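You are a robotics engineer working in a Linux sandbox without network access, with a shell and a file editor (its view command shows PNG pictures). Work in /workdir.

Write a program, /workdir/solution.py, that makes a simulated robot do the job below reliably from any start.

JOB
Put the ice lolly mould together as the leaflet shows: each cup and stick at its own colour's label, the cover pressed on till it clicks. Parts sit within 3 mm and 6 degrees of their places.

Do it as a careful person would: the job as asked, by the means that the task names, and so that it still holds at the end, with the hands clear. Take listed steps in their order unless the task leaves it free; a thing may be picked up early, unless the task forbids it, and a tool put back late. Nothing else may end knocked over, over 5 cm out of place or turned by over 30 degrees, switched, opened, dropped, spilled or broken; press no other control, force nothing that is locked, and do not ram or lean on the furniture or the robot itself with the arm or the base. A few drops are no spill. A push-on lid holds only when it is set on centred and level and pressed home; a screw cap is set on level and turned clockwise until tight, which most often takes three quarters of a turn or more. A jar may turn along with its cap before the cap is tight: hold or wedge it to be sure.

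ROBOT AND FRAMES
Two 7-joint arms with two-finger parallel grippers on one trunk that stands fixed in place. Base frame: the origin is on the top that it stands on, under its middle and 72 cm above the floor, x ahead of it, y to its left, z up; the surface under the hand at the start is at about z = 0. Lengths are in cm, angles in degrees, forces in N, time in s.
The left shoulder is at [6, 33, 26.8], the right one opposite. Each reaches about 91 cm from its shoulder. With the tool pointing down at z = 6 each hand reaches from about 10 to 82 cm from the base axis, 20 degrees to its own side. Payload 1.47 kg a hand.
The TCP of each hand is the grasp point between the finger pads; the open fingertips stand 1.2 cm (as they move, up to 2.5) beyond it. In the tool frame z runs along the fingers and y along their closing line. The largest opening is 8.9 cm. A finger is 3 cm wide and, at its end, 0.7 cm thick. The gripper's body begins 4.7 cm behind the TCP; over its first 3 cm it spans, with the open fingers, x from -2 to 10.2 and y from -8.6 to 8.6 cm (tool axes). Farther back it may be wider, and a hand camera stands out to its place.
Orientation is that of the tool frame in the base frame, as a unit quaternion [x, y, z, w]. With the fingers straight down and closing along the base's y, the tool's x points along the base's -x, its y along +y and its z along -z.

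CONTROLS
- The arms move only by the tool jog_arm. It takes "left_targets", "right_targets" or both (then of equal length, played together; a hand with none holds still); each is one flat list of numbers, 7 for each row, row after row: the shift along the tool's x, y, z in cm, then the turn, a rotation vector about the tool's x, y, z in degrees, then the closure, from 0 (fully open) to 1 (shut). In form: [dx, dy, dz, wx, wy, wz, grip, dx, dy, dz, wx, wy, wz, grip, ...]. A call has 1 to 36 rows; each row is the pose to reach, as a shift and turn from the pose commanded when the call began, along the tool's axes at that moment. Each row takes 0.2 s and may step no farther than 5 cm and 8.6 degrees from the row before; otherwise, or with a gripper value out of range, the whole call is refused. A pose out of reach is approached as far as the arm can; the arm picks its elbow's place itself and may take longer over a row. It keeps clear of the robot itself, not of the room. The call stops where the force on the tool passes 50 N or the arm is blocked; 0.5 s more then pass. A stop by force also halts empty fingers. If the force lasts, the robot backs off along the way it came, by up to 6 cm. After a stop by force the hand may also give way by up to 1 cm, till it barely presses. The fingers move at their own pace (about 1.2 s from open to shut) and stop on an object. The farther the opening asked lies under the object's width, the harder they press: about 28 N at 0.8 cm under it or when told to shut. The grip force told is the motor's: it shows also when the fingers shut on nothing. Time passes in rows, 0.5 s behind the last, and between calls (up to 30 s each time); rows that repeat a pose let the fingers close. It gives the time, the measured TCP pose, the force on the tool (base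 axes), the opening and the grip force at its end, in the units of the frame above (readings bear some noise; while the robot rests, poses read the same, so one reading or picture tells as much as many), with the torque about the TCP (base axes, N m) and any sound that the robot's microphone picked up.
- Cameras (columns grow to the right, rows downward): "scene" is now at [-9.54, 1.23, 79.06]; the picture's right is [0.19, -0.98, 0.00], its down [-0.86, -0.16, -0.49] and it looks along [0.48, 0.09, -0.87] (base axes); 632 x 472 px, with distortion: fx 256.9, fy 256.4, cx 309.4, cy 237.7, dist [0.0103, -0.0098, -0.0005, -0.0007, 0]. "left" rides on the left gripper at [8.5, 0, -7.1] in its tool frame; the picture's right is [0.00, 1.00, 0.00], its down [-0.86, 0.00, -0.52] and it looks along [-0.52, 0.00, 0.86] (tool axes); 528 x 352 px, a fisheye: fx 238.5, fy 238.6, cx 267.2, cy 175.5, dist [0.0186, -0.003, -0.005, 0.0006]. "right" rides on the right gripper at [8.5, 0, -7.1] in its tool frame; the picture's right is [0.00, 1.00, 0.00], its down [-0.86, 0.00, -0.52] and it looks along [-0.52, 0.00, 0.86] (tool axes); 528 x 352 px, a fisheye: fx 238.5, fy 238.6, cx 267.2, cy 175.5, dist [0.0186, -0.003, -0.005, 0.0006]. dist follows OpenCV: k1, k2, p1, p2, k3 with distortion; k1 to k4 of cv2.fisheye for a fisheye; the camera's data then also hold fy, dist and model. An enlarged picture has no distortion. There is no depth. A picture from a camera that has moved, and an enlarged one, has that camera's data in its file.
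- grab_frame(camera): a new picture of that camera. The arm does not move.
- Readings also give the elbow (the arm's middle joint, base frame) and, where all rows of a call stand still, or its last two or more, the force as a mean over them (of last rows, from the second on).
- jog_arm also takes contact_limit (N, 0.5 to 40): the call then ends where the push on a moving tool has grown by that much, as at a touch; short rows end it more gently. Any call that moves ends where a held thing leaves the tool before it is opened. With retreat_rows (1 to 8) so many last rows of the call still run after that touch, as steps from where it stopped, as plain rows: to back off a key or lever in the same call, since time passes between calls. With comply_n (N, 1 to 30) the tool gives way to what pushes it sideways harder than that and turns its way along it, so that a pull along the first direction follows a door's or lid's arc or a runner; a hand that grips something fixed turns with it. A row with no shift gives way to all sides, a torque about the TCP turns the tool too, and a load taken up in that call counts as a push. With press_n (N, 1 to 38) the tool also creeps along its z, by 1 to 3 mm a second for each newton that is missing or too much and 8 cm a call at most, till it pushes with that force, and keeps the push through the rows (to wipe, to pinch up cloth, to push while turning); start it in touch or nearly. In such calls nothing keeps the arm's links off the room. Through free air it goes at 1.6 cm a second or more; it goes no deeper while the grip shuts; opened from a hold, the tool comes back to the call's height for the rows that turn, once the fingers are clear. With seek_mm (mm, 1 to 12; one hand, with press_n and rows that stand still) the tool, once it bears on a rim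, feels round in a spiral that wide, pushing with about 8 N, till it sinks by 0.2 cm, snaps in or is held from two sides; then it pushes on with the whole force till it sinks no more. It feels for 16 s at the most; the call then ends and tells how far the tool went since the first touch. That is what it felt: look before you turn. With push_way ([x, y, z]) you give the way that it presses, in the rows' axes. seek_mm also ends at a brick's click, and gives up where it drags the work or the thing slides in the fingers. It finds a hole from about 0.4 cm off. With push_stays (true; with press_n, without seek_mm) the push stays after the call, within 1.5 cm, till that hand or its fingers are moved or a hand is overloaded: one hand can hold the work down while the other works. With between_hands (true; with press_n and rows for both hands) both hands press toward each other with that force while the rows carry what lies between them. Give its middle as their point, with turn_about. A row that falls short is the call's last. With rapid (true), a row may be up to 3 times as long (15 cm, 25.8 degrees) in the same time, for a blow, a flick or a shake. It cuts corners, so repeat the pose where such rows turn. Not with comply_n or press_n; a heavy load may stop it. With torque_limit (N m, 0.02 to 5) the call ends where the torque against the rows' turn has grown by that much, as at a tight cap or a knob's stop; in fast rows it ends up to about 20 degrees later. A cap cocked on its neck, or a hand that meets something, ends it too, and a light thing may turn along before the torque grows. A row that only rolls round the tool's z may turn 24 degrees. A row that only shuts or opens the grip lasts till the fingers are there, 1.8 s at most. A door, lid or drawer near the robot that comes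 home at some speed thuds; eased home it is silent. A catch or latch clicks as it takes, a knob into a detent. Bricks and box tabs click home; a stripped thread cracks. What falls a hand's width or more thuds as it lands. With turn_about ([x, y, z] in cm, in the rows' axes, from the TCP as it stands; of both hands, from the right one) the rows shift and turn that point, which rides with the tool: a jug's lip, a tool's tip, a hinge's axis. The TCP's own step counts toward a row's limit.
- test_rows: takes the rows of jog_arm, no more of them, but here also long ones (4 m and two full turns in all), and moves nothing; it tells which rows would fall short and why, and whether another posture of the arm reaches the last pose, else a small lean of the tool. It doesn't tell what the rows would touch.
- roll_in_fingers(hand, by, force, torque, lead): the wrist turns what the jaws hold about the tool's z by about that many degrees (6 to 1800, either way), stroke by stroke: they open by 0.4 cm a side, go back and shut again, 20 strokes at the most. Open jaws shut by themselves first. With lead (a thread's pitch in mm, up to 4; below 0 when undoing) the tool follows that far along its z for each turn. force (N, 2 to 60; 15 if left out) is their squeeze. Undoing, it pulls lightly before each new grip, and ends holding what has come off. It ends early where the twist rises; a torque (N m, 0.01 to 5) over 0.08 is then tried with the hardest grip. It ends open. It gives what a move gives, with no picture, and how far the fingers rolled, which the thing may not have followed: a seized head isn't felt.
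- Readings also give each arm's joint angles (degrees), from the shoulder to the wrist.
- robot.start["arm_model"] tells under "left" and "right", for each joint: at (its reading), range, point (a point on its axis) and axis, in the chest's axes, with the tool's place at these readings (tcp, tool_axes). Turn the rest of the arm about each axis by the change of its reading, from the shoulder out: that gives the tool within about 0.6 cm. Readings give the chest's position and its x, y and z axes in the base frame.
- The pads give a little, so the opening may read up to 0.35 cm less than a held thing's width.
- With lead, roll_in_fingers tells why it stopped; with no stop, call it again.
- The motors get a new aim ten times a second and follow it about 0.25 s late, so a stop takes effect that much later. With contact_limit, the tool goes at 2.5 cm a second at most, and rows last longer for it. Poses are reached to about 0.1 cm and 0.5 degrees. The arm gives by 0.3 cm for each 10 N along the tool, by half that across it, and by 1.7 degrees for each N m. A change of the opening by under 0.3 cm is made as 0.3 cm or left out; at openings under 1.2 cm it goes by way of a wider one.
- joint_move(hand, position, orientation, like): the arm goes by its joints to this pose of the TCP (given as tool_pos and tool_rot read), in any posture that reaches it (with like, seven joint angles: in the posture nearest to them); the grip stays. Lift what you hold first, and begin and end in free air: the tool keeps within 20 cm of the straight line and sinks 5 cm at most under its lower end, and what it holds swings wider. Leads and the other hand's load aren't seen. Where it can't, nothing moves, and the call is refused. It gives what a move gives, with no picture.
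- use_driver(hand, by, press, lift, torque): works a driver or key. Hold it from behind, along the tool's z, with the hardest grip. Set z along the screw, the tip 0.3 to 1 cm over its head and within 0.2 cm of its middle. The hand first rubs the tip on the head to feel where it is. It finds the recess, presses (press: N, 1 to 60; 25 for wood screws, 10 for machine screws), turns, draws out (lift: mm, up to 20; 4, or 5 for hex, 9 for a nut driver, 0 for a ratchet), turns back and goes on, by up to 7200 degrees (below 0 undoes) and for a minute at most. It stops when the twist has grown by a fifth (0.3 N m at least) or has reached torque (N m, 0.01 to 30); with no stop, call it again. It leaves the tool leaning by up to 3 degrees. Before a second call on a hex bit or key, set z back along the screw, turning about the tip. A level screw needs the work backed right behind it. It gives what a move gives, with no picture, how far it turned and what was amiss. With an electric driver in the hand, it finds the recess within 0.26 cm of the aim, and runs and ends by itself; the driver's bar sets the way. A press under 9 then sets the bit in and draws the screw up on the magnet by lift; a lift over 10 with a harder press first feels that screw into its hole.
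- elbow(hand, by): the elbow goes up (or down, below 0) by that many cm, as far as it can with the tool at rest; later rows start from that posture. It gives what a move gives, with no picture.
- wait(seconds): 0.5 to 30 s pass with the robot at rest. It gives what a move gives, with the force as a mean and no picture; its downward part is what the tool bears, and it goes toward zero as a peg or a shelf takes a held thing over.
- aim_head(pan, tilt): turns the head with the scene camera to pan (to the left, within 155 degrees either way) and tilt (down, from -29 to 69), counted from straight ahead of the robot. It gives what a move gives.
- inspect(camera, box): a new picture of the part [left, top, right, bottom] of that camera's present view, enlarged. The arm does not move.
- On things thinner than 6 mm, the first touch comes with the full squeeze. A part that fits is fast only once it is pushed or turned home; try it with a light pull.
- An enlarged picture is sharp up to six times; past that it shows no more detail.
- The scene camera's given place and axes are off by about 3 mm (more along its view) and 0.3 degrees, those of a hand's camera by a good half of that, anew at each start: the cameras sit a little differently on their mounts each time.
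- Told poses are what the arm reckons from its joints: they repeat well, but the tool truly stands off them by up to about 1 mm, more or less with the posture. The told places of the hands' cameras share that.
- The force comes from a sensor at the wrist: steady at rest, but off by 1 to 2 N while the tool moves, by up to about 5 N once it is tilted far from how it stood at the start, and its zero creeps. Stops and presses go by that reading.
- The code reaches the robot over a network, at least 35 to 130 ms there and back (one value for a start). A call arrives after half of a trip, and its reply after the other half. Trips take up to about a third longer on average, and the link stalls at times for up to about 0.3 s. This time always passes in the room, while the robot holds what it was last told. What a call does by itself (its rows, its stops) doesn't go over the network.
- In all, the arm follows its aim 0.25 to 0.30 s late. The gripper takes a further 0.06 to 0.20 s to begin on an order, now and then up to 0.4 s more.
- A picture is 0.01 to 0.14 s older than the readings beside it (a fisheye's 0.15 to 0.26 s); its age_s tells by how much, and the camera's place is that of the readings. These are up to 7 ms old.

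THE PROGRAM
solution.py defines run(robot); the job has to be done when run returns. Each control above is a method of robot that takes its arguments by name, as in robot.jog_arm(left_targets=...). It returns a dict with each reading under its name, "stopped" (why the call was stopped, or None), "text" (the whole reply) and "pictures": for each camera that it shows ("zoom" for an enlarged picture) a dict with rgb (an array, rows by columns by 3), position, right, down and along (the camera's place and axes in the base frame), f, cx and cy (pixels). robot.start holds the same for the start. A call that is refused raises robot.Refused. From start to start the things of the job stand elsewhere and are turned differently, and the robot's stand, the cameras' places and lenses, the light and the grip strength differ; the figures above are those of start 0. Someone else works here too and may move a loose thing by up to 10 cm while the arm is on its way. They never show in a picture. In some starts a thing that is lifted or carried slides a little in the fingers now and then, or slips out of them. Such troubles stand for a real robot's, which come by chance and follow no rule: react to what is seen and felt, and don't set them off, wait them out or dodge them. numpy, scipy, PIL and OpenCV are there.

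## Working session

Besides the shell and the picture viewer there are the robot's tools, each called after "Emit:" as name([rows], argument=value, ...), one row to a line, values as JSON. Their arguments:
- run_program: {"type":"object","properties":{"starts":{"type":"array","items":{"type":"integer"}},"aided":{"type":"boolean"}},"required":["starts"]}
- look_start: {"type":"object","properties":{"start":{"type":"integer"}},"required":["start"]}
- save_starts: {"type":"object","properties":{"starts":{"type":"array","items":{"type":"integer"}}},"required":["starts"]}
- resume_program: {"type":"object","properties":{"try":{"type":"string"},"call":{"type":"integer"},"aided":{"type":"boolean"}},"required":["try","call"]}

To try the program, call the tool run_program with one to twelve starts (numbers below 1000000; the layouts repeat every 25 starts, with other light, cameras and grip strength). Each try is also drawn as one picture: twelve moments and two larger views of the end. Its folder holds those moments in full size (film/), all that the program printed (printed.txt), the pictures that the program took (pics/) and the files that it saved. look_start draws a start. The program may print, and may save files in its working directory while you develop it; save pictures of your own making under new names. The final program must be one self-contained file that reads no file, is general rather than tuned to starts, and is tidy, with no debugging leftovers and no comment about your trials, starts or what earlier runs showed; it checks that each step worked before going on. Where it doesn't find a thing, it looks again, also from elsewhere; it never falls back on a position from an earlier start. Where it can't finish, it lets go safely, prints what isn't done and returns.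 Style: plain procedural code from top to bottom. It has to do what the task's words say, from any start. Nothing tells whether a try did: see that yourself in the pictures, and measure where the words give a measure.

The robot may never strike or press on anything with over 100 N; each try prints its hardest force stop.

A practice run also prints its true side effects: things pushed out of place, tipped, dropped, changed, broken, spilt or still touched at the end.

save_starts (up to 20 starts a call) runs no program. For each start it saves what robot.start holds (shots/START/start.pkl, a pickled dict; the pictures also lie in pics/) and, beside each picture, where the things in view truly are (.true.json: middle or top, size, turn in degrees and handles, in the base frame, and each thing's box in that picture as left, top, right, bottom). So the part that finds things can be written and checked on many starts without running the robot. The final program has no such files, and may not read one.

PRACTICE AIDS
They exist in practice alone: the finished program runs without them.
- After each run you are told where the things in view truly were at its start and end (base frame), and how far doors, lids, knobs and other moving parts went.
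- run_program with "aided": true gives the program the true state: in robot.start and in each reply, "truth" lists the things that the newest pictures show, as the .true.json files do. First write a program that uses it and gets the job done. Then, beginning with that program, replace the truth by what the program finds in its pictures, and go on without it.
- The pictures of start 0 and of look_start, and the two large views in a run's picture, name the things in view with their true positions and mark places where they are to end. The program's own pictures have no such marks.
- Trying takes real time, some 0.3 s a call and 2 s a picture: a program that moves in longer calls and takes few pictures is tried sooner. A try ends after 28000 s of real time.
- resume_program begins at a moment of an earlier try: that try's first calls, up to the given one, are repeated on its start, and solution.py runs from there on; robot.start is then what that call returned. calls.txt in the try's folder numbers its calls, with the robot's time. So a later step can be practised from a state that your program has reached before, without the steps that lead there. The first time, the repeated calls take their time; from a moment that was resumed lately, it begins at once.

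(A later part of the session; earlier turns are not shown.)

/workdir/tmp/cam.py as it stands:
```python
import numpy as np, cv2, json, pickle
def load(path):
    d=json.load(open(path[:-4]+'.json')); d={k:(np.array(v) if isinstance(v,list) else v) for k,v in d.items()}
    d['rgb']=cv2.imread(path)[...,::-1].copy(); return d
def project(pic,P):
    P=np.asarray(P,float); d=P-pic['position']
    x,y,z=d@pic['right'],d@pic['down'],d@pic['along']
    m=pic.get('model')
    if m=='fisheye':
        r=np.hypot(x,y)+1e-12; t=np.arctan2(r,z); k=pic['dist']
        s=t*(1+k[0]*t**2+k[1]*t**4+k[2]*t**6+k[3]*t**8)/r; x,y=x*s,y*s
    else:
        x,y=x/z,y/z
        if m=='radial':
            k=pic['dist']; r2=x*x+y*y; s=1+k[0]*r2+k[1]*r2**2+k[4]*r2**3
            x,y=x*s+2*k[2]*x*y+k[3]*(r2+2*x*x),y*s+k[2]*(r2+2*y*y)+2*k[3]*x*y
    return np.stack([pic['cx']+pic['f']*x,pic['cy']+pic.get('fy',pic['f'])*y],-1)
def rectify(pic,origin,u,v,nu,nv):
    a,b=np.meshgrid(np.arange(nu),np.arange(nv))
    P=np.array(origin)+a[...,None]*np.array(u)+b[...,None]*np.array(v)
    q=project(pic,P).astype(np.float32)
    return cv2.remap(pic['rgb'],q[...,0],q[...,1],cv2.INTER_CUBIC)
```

Emit:
run_program(starts=[300,306,308,313,301,302,305,307,309,311,316,319], aided=true)

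```text
start 300: the program ran to its end; ended at 423 s after 236 calls; force stops 0; side effects: none; picture: runs/028_start300/film.png
truly, at the start (base frame, cm): ice lolly rack middle [39.6, 9.4, 4.7], turned -15.0 degrees; orange lolly cup middle [30.8, 51.3, 3.8], turned 3.0 degrees; orange lolly stick middle [49.6, -16.6, 5.2], turned -85.0 degrees; green lolly cup middle [35.7, 40.4, 3.8], turned 168.0 degrees; green lolly stick middle [26.2, -8.1, 1.6], turned 28.0 degrees; purple lolly cup middle [26.6, 35.5, 3.8], turned 107.0 degrees; purple lolly stick middle [50.0, -21.6, 5.2], turned -85.0 degrees; yellow lolly cup middle [48.7, 35.9, 3.8], turned 180.0 degrees; yellow lolly stick middle [49.2, -11.6, 5.2], turned -85.0 degrees; lolly mould cover middle [16.4, 15.6, 1.0], turned 89.0 degrees; wooden drying stand middle [49.4, -14.1, 2.9], turned -85.0 degrees; leaflet middle [64.3, 22.3, 13.3], turned -89.0 degrees
truly, at the end (base frame, cm): ice lolly rack middle [40.1, 9.4, 4.7], turned -15.0 degrees; orange lolly cup middle [33.4, 11.1, 4.6], turned -15.0 degrees; orange lolly stick middle [33.5, 11.2, 8.4], turned -15.0 degrees; green lolly cup middle [37.9, 10.0, 4.6], turned 165.0 degrees; green lolly stick middle [37.8, 10.1, 8.4], turned 165.0 degrees; purple lolly cup middle [42.4, 8.9, 4.6], turned -15.0 degrees; purple lolly stick middle [42.3, 8.9, 8.4], turned -15.0 degrees; yellow lolly cup middle [46.8, 7.6, 4.6], turned 165.0 degrees; yellow lolly stick middle [46.8, 7.7, 8.4], turned -15.0 degrees; lolly mould cover middle [40.1, 9.4, 8.0], turned 165.0 degrees
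[112] Trying again: the cover stopped 2.4 cm short of its place.
[236] mounted 9 pictures 62 real 592 sim 423.1

start 306: the program ran to its end; ended at 446 s after 254 calls; force stops 0; side effects: none; picture: runs/028_start306/film.png
truly, at the start (base frame, cm): ice lolly rack middle [28.4, -8.1, 4.7], turned -137.0 degrees; orange lolly cup middle [42.8, 30.9, 3.8], turned -103.0 degrees; orange lolly stick middle [4.3, -13.7, 5.2], turned -139.0 degrees; green lolly cup middle [42.6, 7.3, 3.8], turned 42.0 degrees; green lolly stick middle [11.9, -7.2, 5.2], turned -139.0 degrees; purple lolly cup middle [36.3, 22.5, 3.8], turned -175.0 degrees; purple lolly stick middle [0.5, -17.0, 5.2], turned -139.0 degrees; yellow lolly cup middle [47.2, 19.7, 3.8], turned 41.0 degrees; yellow lolly stick middle [8.1, -10.5, 5.2], turned -139.0 degrees; lolly mould cover middle [14.8, 20.6, 1.0], turned 38.0 degrees; leaflet middle [45.7, -15.1, 13.3], turned -136.0 degrees; wooden drying stand middle [6.2, -12.1, 2.9], turned -139.0 degrees
truly, at the end (base frame, cm): ice lolly rack middle [28.4, -8.1, 4.7], turned -137.0 degrees; orange lolly cup middle [33.5, -3.5, 4.6], turned -137.0 degrees; orange lolly stick middle [33.3, -3.4, 8.4], turned -136.0 degrees; green lolly cup middle [30.1, -6.6, 4.6], turned 43.0 degrees; green lolly stick middle [30.0, -6.6, 8.4], turned 44.0 degrees; purple lolly cup middle [26.8, -9.7, 4.6], turned -137.0 degrees; purple lolly stick middle [26.8, -9.7, 8.4], turned -137.0 degrees; yellow lolly cup middle [23.4, -12.9, 4.6], turned 43.0 degrees; yellow lolly stick middle [23.3, -12.8, 8.4], turned -136.0 degrees; lolly mould cover middle [28.4, -8.1, 8.0], turned 43.0 degrees
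[107] Trying again: the cover has been moved.
[254] mounted 9 pictures 64 real 618 sim 445.7

start 308: the program ran to its end; ended at 496 s after 272 calls; force stops 0; side effects: none; picture: runs/028_start308/film.png
truly, at the start (base frame, cm): ice lolly rack middle [39.5, 17.0, 4.7], turned -90.0 degrees; orange lolly cup middle [27.2, 44.8, 3.8], turned 24.0 degrees; orange lolly stick middle [43.8, -16.8, 5.2], turned -84.0 degrees; green lolly cup middle [49.0, 28.9, 3.8], turned 141.0 degrees; green lolly stick middle [38.4, 1.4, 1.6], turned 0.0 degrees; purple lolly cup middle [38.0, 37.6, 3.8], turned -105.0 degrees; purple lolly stick middle [44.3, -21.7, 5.2], turned -84.0 degrees; yellow lolly cup middle [35.9, 47.6, 3.8], turned 79.0 degrees; yellow lolly stick middle [43.3, -11.8, 5.2], turned -84.0 degrees; lolly mould cover middle [21.5, 24.2, 1.0], turned 85.0 degrees; wooden drying stand middle [43.5, -14.3, 2.9], turned -84.0 degrees; leaflet middle [64.3, 17.7, 13.3], turned -88.0 degrees
truly, at the end (base frame, cm): ice lolly rack middle [39.9, 16.7, 4.7], turned -90.0 degrees; orange lolly cup middle [39.8, 23.5, 4.6], turned -90.0 degrees; orange lolly stick middle [39.9, 23.5, 8.4], turned -90.0 degrees; green lolly cup middle [39.9, 18.9, 4.6], turned 90.0 degrees; green lolly stick middle [40.0, 19.0, 8.4], turned -90.0 degrees; purple lolly cup middle [39.9, 14.4, 4.6], turned -90.0 degrees; purple lolly stick middle [39.8, 14.4, 8.4], turned -90.0 degrees; yellow lolly cup middle [39.9, 9.7, 4.6], turned 90.0 degrees; yellow lolly stick middle [39.9, 9.8, 8.4], turned -89.0 degrees; lolly mould cover middle [39.9, 16.7, 8.0], turned 90.0 degrees
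[195] Trying again: the green stick has to be gripped anew to pass it on.
[272] mounted 9 pictures 64 real 662 sim 495.9

start 313: the program ran to its end; ended at 532 s after 295 calls; force stops 0; side effects: none; picture: runs/028_start313/film.png
truly, at the start (base frame, cm): ice lolly rack middle [40.1, -3.5, 4.7], turned -99.0 degrees; orange lolly cup middle [44.2, 34.8, 3.8], turned 49.0 degrees; orange lolly stick middle [32.4, -32.8, 5.2], turned -127.0 degrees; green lolly cup middle [37.6, 17.9, 3.8], turned -8.0 degrees; green lolly stick middle [38.4, -24.8, 5.2], turned -127.0 degrees; purple lolly cup middle [23.3, 19.9, 3.8], turned 143.0 degrees; purple lolly stick middle [32.9, -46.9, 1.6], turned -89.0 degrees; yellow lolly cup middle [62.0, 28.8, 3.8], turned 164.0 degrees; yellow lolly stick middle [35.4, -28.8, 5.2], turned -127.0 degrees; lolly mould cover middle [27.3, 2.8, 1.0], turned -87.0 degrees; leaflet middle [58.8, 2.2, 13.3], turned -92.0 degrees; wooden drying stand middle [33.9, -30.8, 2.9], turned -127.0 degrees
truly, at the end (base frame, cm): ice lolly rack middle [40.4, -3.7, 4.7], turned -99.0 degrees; orange lolly cup middle [41.6, 3.0, 4.6], turned -99.0 degrees; orange lolly stick middle [41.5, 3.2, 8.4], turned -99.0 degrees; green lolly cup middle [40.8, -1.4, 4.6], turned 81.0 degrees; green lolly stick middle [40.9, -1.5, 8.4], turned -99.0 degrees; purple lolly cup middle [40.1, -6.0, 4.6], turned 81.0 degrees; purple lolly stick middle [40.1, -5.9, 8.4], turned 80.0 degrees; yellow lolly cup middle [39.3, -10.5, 4.6], turned 81.0 degrees; yellow lolly stick middle [39.3, -10.5, 8.4], turned -99.0 degrees; lolly mould cover middle [40.4, -3.7, 8.0], turned -99.0 degrees
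[26] Trying again: the yellow cup has to be gripped anew to reach its place.
[94] Trying again: the green cup has slipped out of the fingers.
[295] mounted 9 pictures 70 real 709 sim 531.5

start 301: the program ran to its end; ended at 458 s after 274 calls; force stops 0; side effects: none; picture: runs/028_start301/film.png
truly, at the start (base frame, cm): ice lolly rack middle [38.1, 9.7, 4.7], turned 87.0 degrees; orange lolly cup middle [35.3, 41.9, 3.8], turned 11.0 degrees; orange lolly stick middle [37.5, -18.0, 5.2], turned -83.0 degrees; green lolly cup middle [43.5, 28.3, 3.8], turned 158.0 degrees; green lolly stick middle [36.2, -8.1, 5.2], turned -83.0 degrees; purple lolly cup middle [26.0, 26.4, 3.8], turned -37.0 degrees; purple lolly stick middle [50.5, -33.7, 1.6], turned 53.0 degrees; yellow lolly cup middle [39.4, 52.9, 3.8], turned -42.0 degrees; yellow lolly stick middle [36.8, -13.1, 5.2], turned -83.0 degrees; lolly mould cover middle [19.7, 9.5, 1.0], turned 110.0 degrees; wooden drying stand middle [37.2, -15.6, 2.9], turned -83.0 degrees; leaflet middle [62.2, 11.5, 13.3], turned -91.0 degrees
truly, at the end (base frame, cm): ice lolly rack middle [38.1, 9.5, 4.7], turned 87.0 degrees; orange lolly cup middle [37.8, 2.5, 4.6], turned -93.0 degrees; orange lolly stick middle [37.8, 2.6, 8.4], turned -93.0 degrees; green lolly cup middle [38.0, 7.1, 4.6], turned 87.0 degrees; green lolly stick middle [38.0, 7.1, 8.4], turned -93.0 degrees; purple lolly cup middle [38.2, 11.7, 4.6], turned -93.0 degrees; purple lolly stick middle [38.2, 11.8, 8.4], turned 87.0 degrees; yellow lolly cup middle [38.5, 16.3, 4.6], turned -92.0 degrees; yellow lolly stick middle [38.5, 16.3, 8.4], turned -93.0 degrees; lolly mould cover middle [38.1, 9.5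, 8.0], turned 87.0 degrees
[24] Trying again: the yellow cup has slipped out of the fingers.
[274] mounted 9 pictures 67 real 620 sim 458.4

start 302: the program ran to its end; ended at 397 s after 232 calls; force stops 0; side effects: none; picture: runs/028_start302/film.png
truly, at the start (base frame, cm): ice lolly rack middle [44.8, 11.4, 4.7], turned -85.0 degrees; orange lolly cup middle [16.3, 24.8, 3.8], turned -80.0 degrees; orange lolly stick middle [44.8, -23.2, 5.2], turned -104.0 degrees; green lolly cup middle [38.4, 28.6, 3.8], turned 98.0 degrees; green lolly stick middle [33.6, -9.3, 1.6], turned 100.0 degrees; purple lolly cup middle [24.3, 25.4, 3.8], turned 32.0 degrees; purple lolly stick middle [43.6, -28.1, 5.2], turned -104.0 degrees; yellow lolly cup middle [54.6, 34.5, 3.8], turned -114.0 degrees; yellow lolly stick middle [46.1, -18.4, 5.2], turned -104.0 degrees; lolly mould cover middle [19.8, 6.7, 1.0], turned -64.0 degrees; leaflet middle [64.4, 5.5, 13.3], turned -90.0 degrees; wooden drying stand middle [45.5, -20.8, 2.9], turned -104.0 degrees
truly, at the end (base frame, cm): ice lolly rack middle [44.9, 11.2, 4.7], turned -85.0 degrees; orange lolly cup middle [44.3, 18.0, 4.6], turned -85.0 degrees; orange lolly stick middle [44.3, 18.0, 8.4], turned -85.0 degrees; green lolly cup middle [44.7, 13.4, 4.6], turned 95.0 degrees; green lolly stick middle [44.7, 13.4, 8.4], turned 94.0 degrees; purple lolly cup middle [45.1, 8.8, 4.6], turned 95.0 degrees; purple lolly stick middle [45.1, 8.9, 8.4], turned -85.0 degrees; yellow lolly cup middle [45.5, 4.3, 4.6], turned -85.0 degrees; yellow lolly stick middle [45.4, 4.3, 8.4], turned -86.0 degrees; lolly mould cover middle [44.9, 11.2, 8.0], turned -85.0 degrees
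[232] mounted 9 pictures 59 real 524 sim 397.5

start 305: the program ran to its end; ended at 520 s after 304 calls; force stops 0; side effects: none; picture: runs/028_start305/film.png
truly, at the start (base frame, cm): ice lolly rack middle [36.0, 12.8, 4.7], turned -97.0 degrees; orange lolly cup middle [22.5, 40.1, 3.8], turned 54.0 degrees; orange lolly stick middle [39.5, -14.5, 5.2], turned -90.0 degrees; green lolly cup middle [47.9, 37.2, 3.8], turned -70.0 degrees; green lolly stick middle [39.5, -4.5, 5.2], turned -90.0 degrees; purple lolly cup middle [47.1, 28.5, 3.8], turned -71.0 degrees; purple lolly stick middle [34.3, -32.1, 1.6], turned 151.0 degrees; yellow lolly cup middle [31.2, 47.1, 3.8], turned 115.0 degrees; yellow lolly stick middle [39.5, -9.5, 5.2], turned -90.0 degrees; lolly mould cover middle [18.7, 16.4, 1.0], turned 97.0 degrees; wooden drying stand middle [39.5, -12.0, 2.9], turned -90.0 degrees; leaflet middle [64.0, 13.8, 13.3], turned -88.0 degrees
truly, at the end (base frame, cm): ice lolly rack middle [36.2, 12.8, 4.7], turned -98.0 degrees; orange lolly cup middle [37.0, 19.6, 4.6], turned 82.0 degrees; orange lolly stick middle [37.1, 19.6, 8.4], turned -96.0 degrees; green lolly cup middle [36.5, 15.0, 4.6], turned -97.0 degrees; green lolly stick middle [36.5, 15.0, 8.4], turned -97.0 degrees; purple lolly cup middle [35.9, 10.4, 4.6], turned -97.0 degrees; purple lolly stick middle [35.9, 10.4, 8.4], turned -98.0 degrees; yellow lolly cup middle [35.3, 6.0, 4.6], turned 82.0 degrees; yellow lolly stick middle [35.2, 5.8, 8.4], turned -98.0 degrees; lolly mould cover middle [36.2, 12.8, 8.0], turned -98.0 degrees
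[19] Trying again: the yellow cup has slipped out of the fingers.
[304] mounted 9 pictures 67 real 717 sim 519.9

start 307: the program ran to its end; ended at 467 s after 261 calls; force stops 0; side effects: none; picture: runs/028_start307/film.png
truly, at the start (base frame, cm): ice lolly rack middle [36.5, 16.3, 4.7], turned 89.0 degrees; orange lolly cup middle [42.1, 43.1, 3.8], turned -72.0 degrees; orange lolly stick middle [39.5, -13.0, 5.2], turned -59.0 degrees; green lolly cup middle [46.4, 27.6, 3.8], turned 163.0 degrees; green lolly stick middle [34.4, -4.5, 5.2], turned -59.0 degrees; purple lolly cup middle [32.9, 34.6, 3.8], turned -25.0 degrees; purple lolly stick middle [33.0, -29.9, 1.6], turned 68.0 degrees; yellow lolly cup middle [42.5, 51.5, 3.8], turned 133.0 degrees; yellow lolly stick middle [36.9, -8.7, 5.2], turned -59.0 degrees; lolly mould cover middle [17.8, 16.9, 1.0], turned 80.0 degrees; wooden drying stand middle [38.2, -10.9, 2.9], turned -59.0 degrees; leaflet middle [61.9, 18.6, 13.3], turned -90.0 degrees
truly, at the end (base frame, cm): ice lolly rack middle [36.6, 15.9, 4.7], turned 90.0 degrees; orange lolly cup middle [36.5, 8.9, 4.6], turned -90.0 degrees; orange lolly stick middle [36.6, 9.0, 8.4], turned -91.0 degrees; green lolly cup middle [36.6, 13.5, 4.6], turned 90.0 degrees; green lolly stick middle [36.5, 13.6, 8.4], turned -90.0 degrees; purple lolly cup middle [36.7, 18.1, 4.6], turned -90.0 degrees; purple lolly stick middle [36.5, 18.2, 8.4], turned -90.0 degrees; yellow lolly cup middle [36.6, 22.7, 4.6], turned 90.0 degrees; yellow lolly stick middle [36.7, 22.8, 8.4], turned -90.0 degrees; lolly mould cover middle [36.6, 15.9, 8.0], turned 90.0 degrees
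[110] Trying again: the rack has been moved.
[117] Trying again: the cover stopped 2.3 cm short of its place.
[122] Trying again: the rack has been moved.
[125] Trying again: the rack has been moved.
[261] mounted 9 pictures 71 real 677 sim 466.5

start 309: the program ran to its end; ended at 434 s after 252 calls; force stops 0; side effects: none; picture: runs/028_start309/film.png
truly, at the start (base frame, cm): ice lolly rack middle [41.3, -3.4, 4.7], turned -88.0 degrees; orange lolly cup middle [23.7, 35.1, 3.8], turned 21.0 degrees; orange lolly stick middle [43.0, -35.8, 5.2], turned -76.0 degrees; green lolly cup middle [41.8, 16.9, 3.8], turned 77.0 degrees; green lolly stick middle [40.7, -26.1, 5.2], turned -76.0 degrees; purple lolly cup middle [27.3, 22.0, 3.8], turned -64.0 degrees; purple lolly stick middle [24.9, -36.3, 1.6], turned -111.0 degrees; yellow lolly cup middle [42.7, 30.3, 3.8], turned 169.0 degrees; yellow lolly stick middle [41.8, -31.0, 5.2], turned -76.0 degrees; lolly mould cover middle [21.8, 1.2, 1.0], turned -139.0 degrees; wooden drying stand middle [42.4, -33.4, 2.9], turned -76.0 degrees; leaflet middle [62.5, -10.8, 13.3], turned -83.0 degrees
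truly, at the end (base frame, cm): ice lolly rack middle [41.5, -3.8, 4.7], turned -88.0 degrees; orange lolly cup middle [41.3, 3.2, 4.6], turned 92.0 degrees; orange lolly stick middle [41.3, 3.1, 8.4], turned 94.0 degrees; green lolly cup middle [41.4, -1.5, 4.6], turned 92.0 degrees; green lolly stick middle [41.4, -1.5, 8.4], turned -89.0 degrees; purple lolly cup middle [41.6, -6.1, 4.6], turned -88.0 degrees; purple lolly stick middle [41.6, -6.1, 8.4], turned -88.0 degrees; yellow lolly cup middle [41.8, -10.7, 4.6], turned 92.0 degrees; yellow lolly stick middle [41.7, -10.7, 8.4], turned -88.0 degrees; lolly mould cover middle [41.5, -3.8, 8.0], turned -88.0 degrees
[122] Trying again: the cover does not sit in its place.
[252] mounted 9 pictures 63 real 593 sim 433.7

start 311: the program ran to its end; ended at 437 s after 250 calls; force stops 0; side effects: none; picture: runs/028_start311/film.png
truly, at the start (base frame, cm): ice lolly rack middle [42.1, 14.8, 4.7], turned 123.0 degrees; orange lolly cup middle [25.7, 33.5, 3.8], turned 148.0 degrees; orange lolly stick middle [42.0, -13.2, 5.2], turned -107.0 degrees; green lolly cup middle [47.2, 38.4, 3.8], turned -77.0 degrees; green lolly stick middle [45.0, -3.7, 5.2], turned -107.0 degrees; purple lolly cup middle [36.6, 36.2, 3.8], turned -174.0 degrees; purple lolly stick middle [53.9, -28.8, 1.6], turned 50.0 degrees; yellow lolly cup middle [31.9, 61.1, 3.8], turned -71.0 degrees; yellow lolly stick middle [43.5, -8.4, 5.2], turned -107.0 degrees; lolly mould cover middle [23.8, 10.0, 1.0], turned -98.0 degrees; leaflet middle [63.9, 17.0, 13.3], turned -90.0 degrees; wooden drying stand middle [42.7, -10.8, 2.9], turned -107.0 degrees
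truly, at the end (base frame, cm): ice lolly rack middle [42.3, 14.6, 4.7], turned 123.0 degrees; orange lolly cup middle [46.1, 8.8, 4.6], turned 123.0 degrees; orange lolly stick middle [46.0, 8.8, 8.4], turned -57.0 degrees; green lolly cup middle [43.6, 12.7, 4.6], turned -57.0 degrees; green lolly stick middle [43.5, 12.7, 8.4], turned -57.0 degrees; purple lolly cup middle [41.1, 16.5, 4.6], turned 123.0 degrees; purple lolly stick middle [41.0, 16.6, 8.4], turned 123.0 degrees; yellow lolly cup middle [38.6, 20.5, 4.6], turned -57.0 degrees; yellow lolly stick middle [38.6, 20.4, 8.4], turned -57.0 degrees; lolly mould cover middle [42.3, 14.6, 8.0], turned -57.0 degrees
[112] Trying again: the rack has been moved.
[250] mounted 9 pictures 63 real 597 sim 436.5

start 316: the program ran to its end; ended at 572 s after 321 calls; force stops 0; side effects: none; picture: runs/028_start316/film.png
truly, at the start (base frame, cm): ice lolly rack middle [42.9, 9.2, 4.7], turned 105.0 degrees; orange lolly cup middle [38.6, 50.4, 3.8], turned -137.0 degrees; orange lolly stick middle [39.5, -19.5, 5.2], turned -90.0 degrees; green lolly cup middle [29.6, 26.7, 3.8], turned 144.0 degrees; green lolly stick middle [39.5, -9.5, 5.2], turned -90.0 degrees; purple lolly cup middle [36.1, 37.2, 3.8], turned 66.0 degrees; purple lolly stick middle [33.0, -32.2, 1.6], turned -171.0 degrees; yellow lolly cup middle [48.5, 32.6, 3.8], turned -43.0 degrees; yellow lolly stick middle [39.5, -14.5, 5.2], turned -90.0 degrees; lolly mould cover middle [20.8, 3.8, 1.0], turned -155.0 degrees; wooden drying stand middle [39.5, -17.0, 2.9], turned -90.0 degrees; leaflet middle [64.6, 8.6, 13.3], turned -89.0 degrees
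truly, at the end (base frame, cm): ice lolly rack middle [42.9, 8.8, 4.7], turned 105.0 degrees; orange lolly cup middle [44.8, 2.1, 4.6], turned 105.0 degrees; orange lolly stick middle [44.7, 2.2, 8.4], turned -75.0 degrees; green lolly cup middle [43.5, 6.6, 4.6], turned 105.0 degrees; green lolly stick middle [43.4, 6.6, 8.4], turned -76.0 degrees; purple lolly cup middle [42.3, 11.0, 4.6], turned 105.0 degrees; purple lolly stick middle [42.3, 11.0, 8.4], turned -75.0 degrees; yellow lolly cup middle [41.2, 15.5, 4.6], turned -75.0 degrees; yellow lolly stick middle [41.1, 15.5, 8.4], turned -76.0 degrees; lolly mould cover middle [42.9, 8.8, 8.0], turned -75.0 degrees
[94] Trying again: the orange cup stopped 6.1 cm short of its place.
[169] Trying again: the purple stick has slipped out of the fingers.
[202] Trying again: the purple stick has to be gripped anew to pass it on.
[225] Trying again: the purple stick has slipped out of the fingers.
[321] mounted 9 pictures 83 real 752 sim 572.1

start 319: the program ran to its end; ended at 744 s after 418 calls; force stops 0; side effects: none; picture: runs/028_start319/film.png
truly, at the start (base frame, cm): ice lolly rack middle [39.2, -4.5, 4.7], turned 87.0 degrees; orange lolly cup middle [37.2, 25.6, 3.8], turned -107.0 degrees; orange lolly stick middle [31.7, -32.1, 1.6], turned 173.0 degrees; green lolly cup middle [44.8, 14.1, 3.8], turned 108.0 degrees; green lolly stick middle [41.9, -24.2, 5.2], turned -70.0 degrees; purple lolly cup middle [20.7, 11.1, 3.8], turned 92.0 degrees; purple lolly stick middle [45.5, -52.6, 1.6], turned -5.0 degrees; yellow lolly cup middle [30.6, 36.5, 3.8], turned -121.0 degrees; yellow lolly stick middle [43.6, -28.9, 5.2], turned -70.0 degrees; lolly mould cover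 middle [17.5, -9.2, 1.0], turned 78.0 degrees; wooden drying stand middle [44.4, -31.3, 2.9], turned -70.0 degrees; leaflet middle [64.5, -1.4, 13.3], turned -90.0 degrees
truly, at the end (base frame, cm): ice lolly rack middle [39.0, -4.6, 4.7], turned 86.0 degrees; orange lolly cup middle [38.6, -11.5, 4.6], turned -94.0 degrees; orange lolly stick middle [38.5, -11.6, 8.4], turned 86.0 degrees; green lolly cup middle [38.8, -7.0, 4.6], turned -93.0 degrees; green lolly stick middle [38.8, -7.0, 8.4], turned -93.0 degrees; purple lolly cup middle [39.2, -2.4, 4.6], turned 87.0 degrees; purple lolly stick middle [39.2, -2.3, 8.4], turned 86.0 degrees; yellow lolly cup middle [39.5, 2.2, 4.6], turned 86.0 degrees; yellow lolly stick middle [39.3, 2.2, 8.4], turned -93.0 degrees; lolly mould cover middle [39.0, -4.6, 8.0], turned -93.0 degrees
[27] Trying again: the yellow cup has slipped out of the fingers.
[44] Trying again: the yellow cup has slipped out of the fingers.
[119] Trying again: the green cup has slipped out of the fingers.
[196] Trying again: the cover has slipped out of the fingers.
[217] Trying again: the rack has been moved.
[241] Trying again: the cover does not sit in its place.
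[366] Trying again: the orange stick has slipped out of the fingers.
[418] mounted 9 pictures 98 real 958 sim 743.8
```

```bash
cd /workdir && ls && ls runs | tail -30 && [ -d src_028 ] || cp -r src src_028; wc -l src/*; cat build.sh; cat tmp/wrap.py; cat tmp/dev.py; cat tmp/v8.py; cat tmp/ed.py
```

```text
build.sh
pics
runs
shots
solution.py
src
src_015
src_016
src_023
src_024
src_026
start0
tmp
025_start206
025_start209
025_start213
025_start217
025_start219
025_start223
026_start200
026_start202
026_start206
026_start217
026_start219
026_start223
027_start202
027_start210
027_start214
027_start217
027_start219
027_start223
028_start300
028_start301
028_start302
028_start305
028_start306
028_start307
028_start308
028_start309
028_start311
028_start313
028_start316
028_start319
  189 src/p1_shapes.py
  193 src/p2_vision.py
  199 src/p3_finding.py
  391 src/p4_arms.py
  280 src/p5_looking.py
  477 src/p6_task.py
 1729 total
#!/bin/sh
# build.sh [dev-wrapper ...] : concatenates the sources into solution.py
cd /workdir
{ first=1; for f in src/p[0-9]*.py "$@"; do [ $first = 1 ] || echo; first=0; cat $f; done; } > solution.py
python -c "import ast;ast.parse(open('solution.py').read())" && wc -l solution.py

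# ================= development wrapper =================
import pickle, time, traceback, builtins
_log = open('log.txt', 'w'); _frames = open('frames.pkl', 'wb'); _S = {'n': 0, 'pic': 0, 'truth': {}, 'last': None}
def _say(*a): builtins.print(*a, file=_log, flush=True)
def print(*a): builtins.print(f"[{_S['n']}]", *a); _say('##', *a)
def _true(items):
    out = {}
    for t in items or []:
        w = t['name'].split(); kind = w[-1]
        name = (w[0] + ' ' + kind) if kind in ('cup', 'stick') else 'wood stand' if kind == 'stand' else kind
        out[name] = shift(*t['centre']) @ turn(z=t['yaw']) @ turn(y=-t['tilt']) @ shift(z=-t['size'][2] / 2)
        if t['tilt'] == 0: out[name][2, 3] = t['foot_top_z'][0]
    return out
def _d(p): return 'None' if p is None else f'({p[0,3]:.2f} {p[1,3]:.2f} {p[2,3]:.2f} yaw {heading(p[:3,0]):.1f} tilt {slope(p[:3,2]):.1f})'
def _err(name, pose):
    t = _S['truth'].get(name)
    if t is None or pose is None: return ''
    e = (pose @ shift(z=4.2))[:3, 3] - (t @ shift(z=4.2))[:3, 3] if kind_of(name) in ('cup', 'stick') else pose[:3, 3] - t[:3, 3]
    return f'err {e[0]:.2f} {e[1]:.2f} {e[2]:.2f} ang {apart(nearest_way_round(pose, t), t)[1]:.1f} truetilt {slope(t[:3,2]):.0f}'
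_call = call
def call(control, **arguments):
    _S['n'] += 1; t0 = time.time()
    try: r = _call(control, **arguments)
    except Blocked as e:
        h = arguments.get('hand'); _say(_S['n'], 'REFUSED', control, h, h and joints(h).round().astype(int).tolist(), '->', np.round(arguments.get('like', [])).astype(int).tolist(), np.round(arguments.get('position', []), 1), str(e)[20:80]); raise
    if 'truth' in r and control in ('grab_frame', 'inspect'): _S['truth'] = _true(r['truth'])
    hand = arguments.get('hand') or ('left' if 'left_targets' in arguments else 'right' if 'right_targets' in arguments else None)
    if hand:
        extra = ''
        if control == 'joint_move': extra = f"dq {np.abs(joints(hand) - arguments['like']).max():.0f}"
        if 'contact_limit' in arguments: extra = 'guarded'
        if control == 'joint_move':
            c = shift(*arguments['position']); c[:3, :3] = Rotation.from_quat(arguments['orientation']).as_matrix()
        else:
            row = arguments[hand + '_targets'][-7:]; c = _S.get(hand, tool(hand)) @ shift(*row[:3]) @ turn(*row[3:6])
        if r['stopped']: c = tool(hand)
        _S[hand] = c
        if apart(tool(hand), c)[0] > 0.15 or apart(tool(hand), c)[1] > 0.8: extra += f" off {(tool(hand) - c)[:3, 3].round(2)} {turn_of(tool(hand) @ inverse(c)).round(1)}"
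        _say(f"{_S['n']} t{now['time_s']:.0f} {control} {hand} {_d(tool(hand))} w {width(hand)} F {now[hand + '_wrist_force']} q {joints(hand).round().astype(int).tolist()} {extra}",
             (r['stopped'] or '')[:70], [l for l in r['text'].splitlines() if l.startswith('heard')] or '')
    return r
_take = take_picture
def take_picture(camera, centre=None, radius=0.0):
    p = _take(camera, centre, radius); _S['pic'] += 1
    _say(f"{_S['n']} picture #{_S['pic']} {camera} {'zoom' if centre is not None else 'wide'} f {p['f']:.0f}")
    q = {k: v for k, v in p.items() if k != 'rgb'}; q['png'] = cv2.imencode('.png', p['rgb'])[1]
    pickle.dump({'n': _S['n'], 'camera': camera, 'picture': q, 'things': things, 'loads': loads, 'mounted': mounted, 'places': places, 'lost': lost, 'askew': askew, 'sounds': sounds,
                 'now': {k: v for k, v in now.items() if k not in ('pictures',)}, 'truth': _S['truth'],
                 'rig': {k: v for k, v in rig.items() if k not in ('robot', 'lenses')}}, _frames); _frames.flush()
    return p
_locate = locate
def locate(picture, name):
    t0 = time.time(); _S['in'] = 1; pose, share = _locate(picture, name); _S['in'] = 0
    if share > 0.3 or name == _S.get('name'): _say(f'      locate {name} {_d(pose)} share {share:.2f} {_err(name, pose)} {time.time() - t0:.1f}s')
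    return pose, share
_refit = refit
def refit(picture, name, pose, reach, freely=False):
    new, share = _refit(picture, name, pose, reach, freely)
    if not _S.get('in'): _say(f'      refit {name} {_d(new)} share {share:.2f} moved {apart(new, pose)[0]:.2f} {apart(new, pose)[1]:.1f} {_err(name, new)}')
    return new, share
_fit = fit
def fit(picture, shape, pose, frame, spread, colour=None, others=(), reach=0.6):
    new, share = _fit(picture, shape, pose, frame, spread, colour, others, reach)
    if spread[0] not in (3, 0.7):
        step = inverse(pose) @ new
        _say(f'      fit {colour} {_d(new)} share {share:.2f} step {step[:3,3].round(2)} {turn_of(step).round(1)}', _err(_S.get('name'), new))
    return new, share
_la = locate_askew
def locate_askew(picture, name, views):
    t0 = time.time(); _S['in'] = 1; pose, share = _la(picture, name, views); _S['in'] = 0
    _say(f'      ASKEW {name} views {len(views)} {_d(pose)} share {share:.2f} {_err(name, pose)} {time.time() - t0:.1f}s'); return pose, share
def _wrap(fn):
    f = globals()[fn]
    def g(*a):
        if fn == 'mount': _S['name'] = a[0]
        _say(f'--- {fn}', *[x for x in a if isinstance(x, str)]); return f(*a)
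    globals()[fn] = g
for _f in ('mount', 'pick_up', 'hand_over', 'put_in', 'set_down', 'survey', 'press_cover', 'check_place', 'find_places', 'check_grip', 'pull_clear'): _wrap(_f)
_run = run
def run(robot):
    t0 = time.time(); _S['truth'] = _true(robot.start.get('truth'))
    pickle.dump(robot.start, open('start.pkl', 'wb'))
    try: _run(robot)
    except Exception: _say(traceback.format_exc()); print('CRASH', traceback.format_exc().splitlines()[-1])
    _say('places', {k: v[0, 3] for k, v in places.items()})
    print('mounted', len(mounted), 'pictures', _S['pic'], 'real', round(time.time() - t0), 'sim', now['time_s'])
import sys,json,pickle,glob,time,os
sys.path.insert(0,'/workdir/tmp')
for f in sorted(glob.glob('/workdir/src/p[0-9]*.py')): exec(compile(open(f).read(),f,'exec'))
from cam import load, rectify
def truth_things(s):
    T={}
    for c in ['scene','left','right']:
        for t in json.load(open(f'/workdir/shots/{s}/pics/000_{c}.true.json'))['things']: T[t['name']]=t
    return true_poses(T.values())
def true_poses(things):
    out={}
    for t in things:
        w=t['name'].split(); kind=w[-1]; name=(w[0]+' '+kind) if kind in('cup','stick') else 'wood stand' if kind=='stand' else kind
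        out[name]=shift(*t['centre'])@turn(z=t['yaw'])@turn(y=-t['tilt'])@shift(z=-t['size'][2]/2)
        if t['tilt']==0: out[name][2,3]=t['foot_top_z'][0]
    return out
def start_of(s): return pickle.load(open(f'/workdir/shots/{s}/start.pkl','rb'))
def draw_hulls(im,pic,shape,pose,col=(0,255,255),k=1):
    for s in shape['solids']:
        px=(project(pic,carry(pose,s['points']))+.5)*k-.5
        cv2.polylines(im,[np.round(cv2.convexHull(px.astype(np.float32))*16).astype(np.int32)],True,col,1,cv2.LINE_AA,4)
    for l in shape['loops']:
        cv2.polylines(im,[np.round(((project(pic,carry(pose,l))+.5)*k-.5)*16).astype(np.int32)],True,col,1,cv2.LINE_AA,4)
def montage(ims,n,out='/workdir/tmp/a.png'):
    h=max(i.shape[0] for i in ims); w=max(i.shape[1] for i in ims); o=[]
    for i in ims:
        c=np.zeros((h,w,3),np.uint8); c[:i.shape[0],:i.shape[1]]=i; o.append(c)
    while len(o)%n: o.append(o[0]*0)
    cv2.imwrite(out,np.vstack([np.hstack(o[i:i+n]) for i in range(0,len(o),n)])[...,::-1])
def show_fit(pic,shape,pose,colour=None,others=(),k=1):
    im=cv2.resize(pic['rgb'],None,fx=k,fy=k,interpolation=cv2.INTER_CUBIC)
    pts,out,rim=edge_points(pic,shape,pose,others)
    if len(pts)==0: return im
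    px=project(pic,carry(pose,pts)); n=project(pic,carry(pose,pts+.01*out))-px; n/=np.linalg.norm(n,axis=1,keepdims=True)
    off,cl=edge_offsets(pic,px,n,3,colour,rim)
    for p,o,c,nn in zip(px,off,cl,n):
        col=(0,255,255) if abs(o)<1.5 and c>.3 else (255,0,0) if c>.3 else (0,0,255)
        cv2.circle(im,tuple(np.round(((p+.5)*k-.5)*16).astype(int)),16,col,-1,cv2.LINE_AA,4)
    return im
def tool_of(pic):
    R=np.stack([pic['right'],pic['down'],pic['along']],1); C=np.array([[0,1,0],[-.8557,0,-.5175],[-.5175,0,.8557]]).T
    T=np.eye(4); T[:3,:3]=R@C.T; T[:3,3]=pic['position']-T[:3,:3]@[8.5,0,-7.1]; return T
def desc(p): return f'{np.round(p[:3,3],2)} yaw {heading(p[:3,0]):.2f} tilt {slope(p[:3,2]):.2f}'
def frames(run):
    out=[]; f=open(sorted(glob.glob(f'/workdir/runs/{run}*/frames.pkl'))[0],'rb')
    while True:
        try: d=pickle.load(f)
        except Exception: break
        d['picture']['rgb']=cv2.imdecode(d['picture'].pop('png'),1); out.append(d)
    return out
def restore(d):
    for g,k in ((things,'things'),(loads,'loads'),(places,'places'),(now,'now'),(rig,'rig')):
        g.clear(); g.update(d[k])
    mounted[:]=d['mounted']; lost.clear(); lost.update(d['lost']); sounds[:]=d['sounds']; askew.clear(); askew.update(d.get('askew',()))
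    return d['picture']
exec(open('tmp/dev.py').read())
F=frames('025_start200'); d=[d for d in F if d['n']==112][0]; p=restore(d)
print(desc(things['rack']), desc(d['truth']['rack']))
for s,g in large_guesses(p,'rack'):
    a,b=refit(p,'rack',g,1.0); print(round(s,2),desc(g),is_plausible(p,'rack',g),desc(a),round(b,2))
a,b=refit(p,'rack',things['rack'],1.0); print(desc(a),b)
a,b=refit(p,'rack',d['truth']['rack'],1.0); print(desc(a),b)
montage([show_fit(p,SHAPES['rack'],a,None,screens('rack',a),2)],1)
g=large_guesses(p,'rack')[0][1]
corners=carry(g,corners_of(SHAPES['rack']))
print(in_frame(p,project(p,corners)).mean(), screened(p['position'],corners,screens('rack',g)).mean(), screened(p['position'],carry(g,middle_of(SHAPES['rack']))[None],lookalikes('rack'),-1.0))
a,b=locate(p,'rack'); print(desc(a),b)
def sub(f,a,b):
    f={'1':'src/p1_shapes.py','2':'src/p2_vision.py','3':'src/p3_finding.py','4':'src/p4_arms.py','5':'src/p5_looking.py','6':'src/p6_task.py'}.get(f,f)
    s=open('/workdir/'+f).read(); assert s.count(a)==1,(f,a,s.count(a)); open('/workdir/'+f,'w').write(s.replace(a,b))
```

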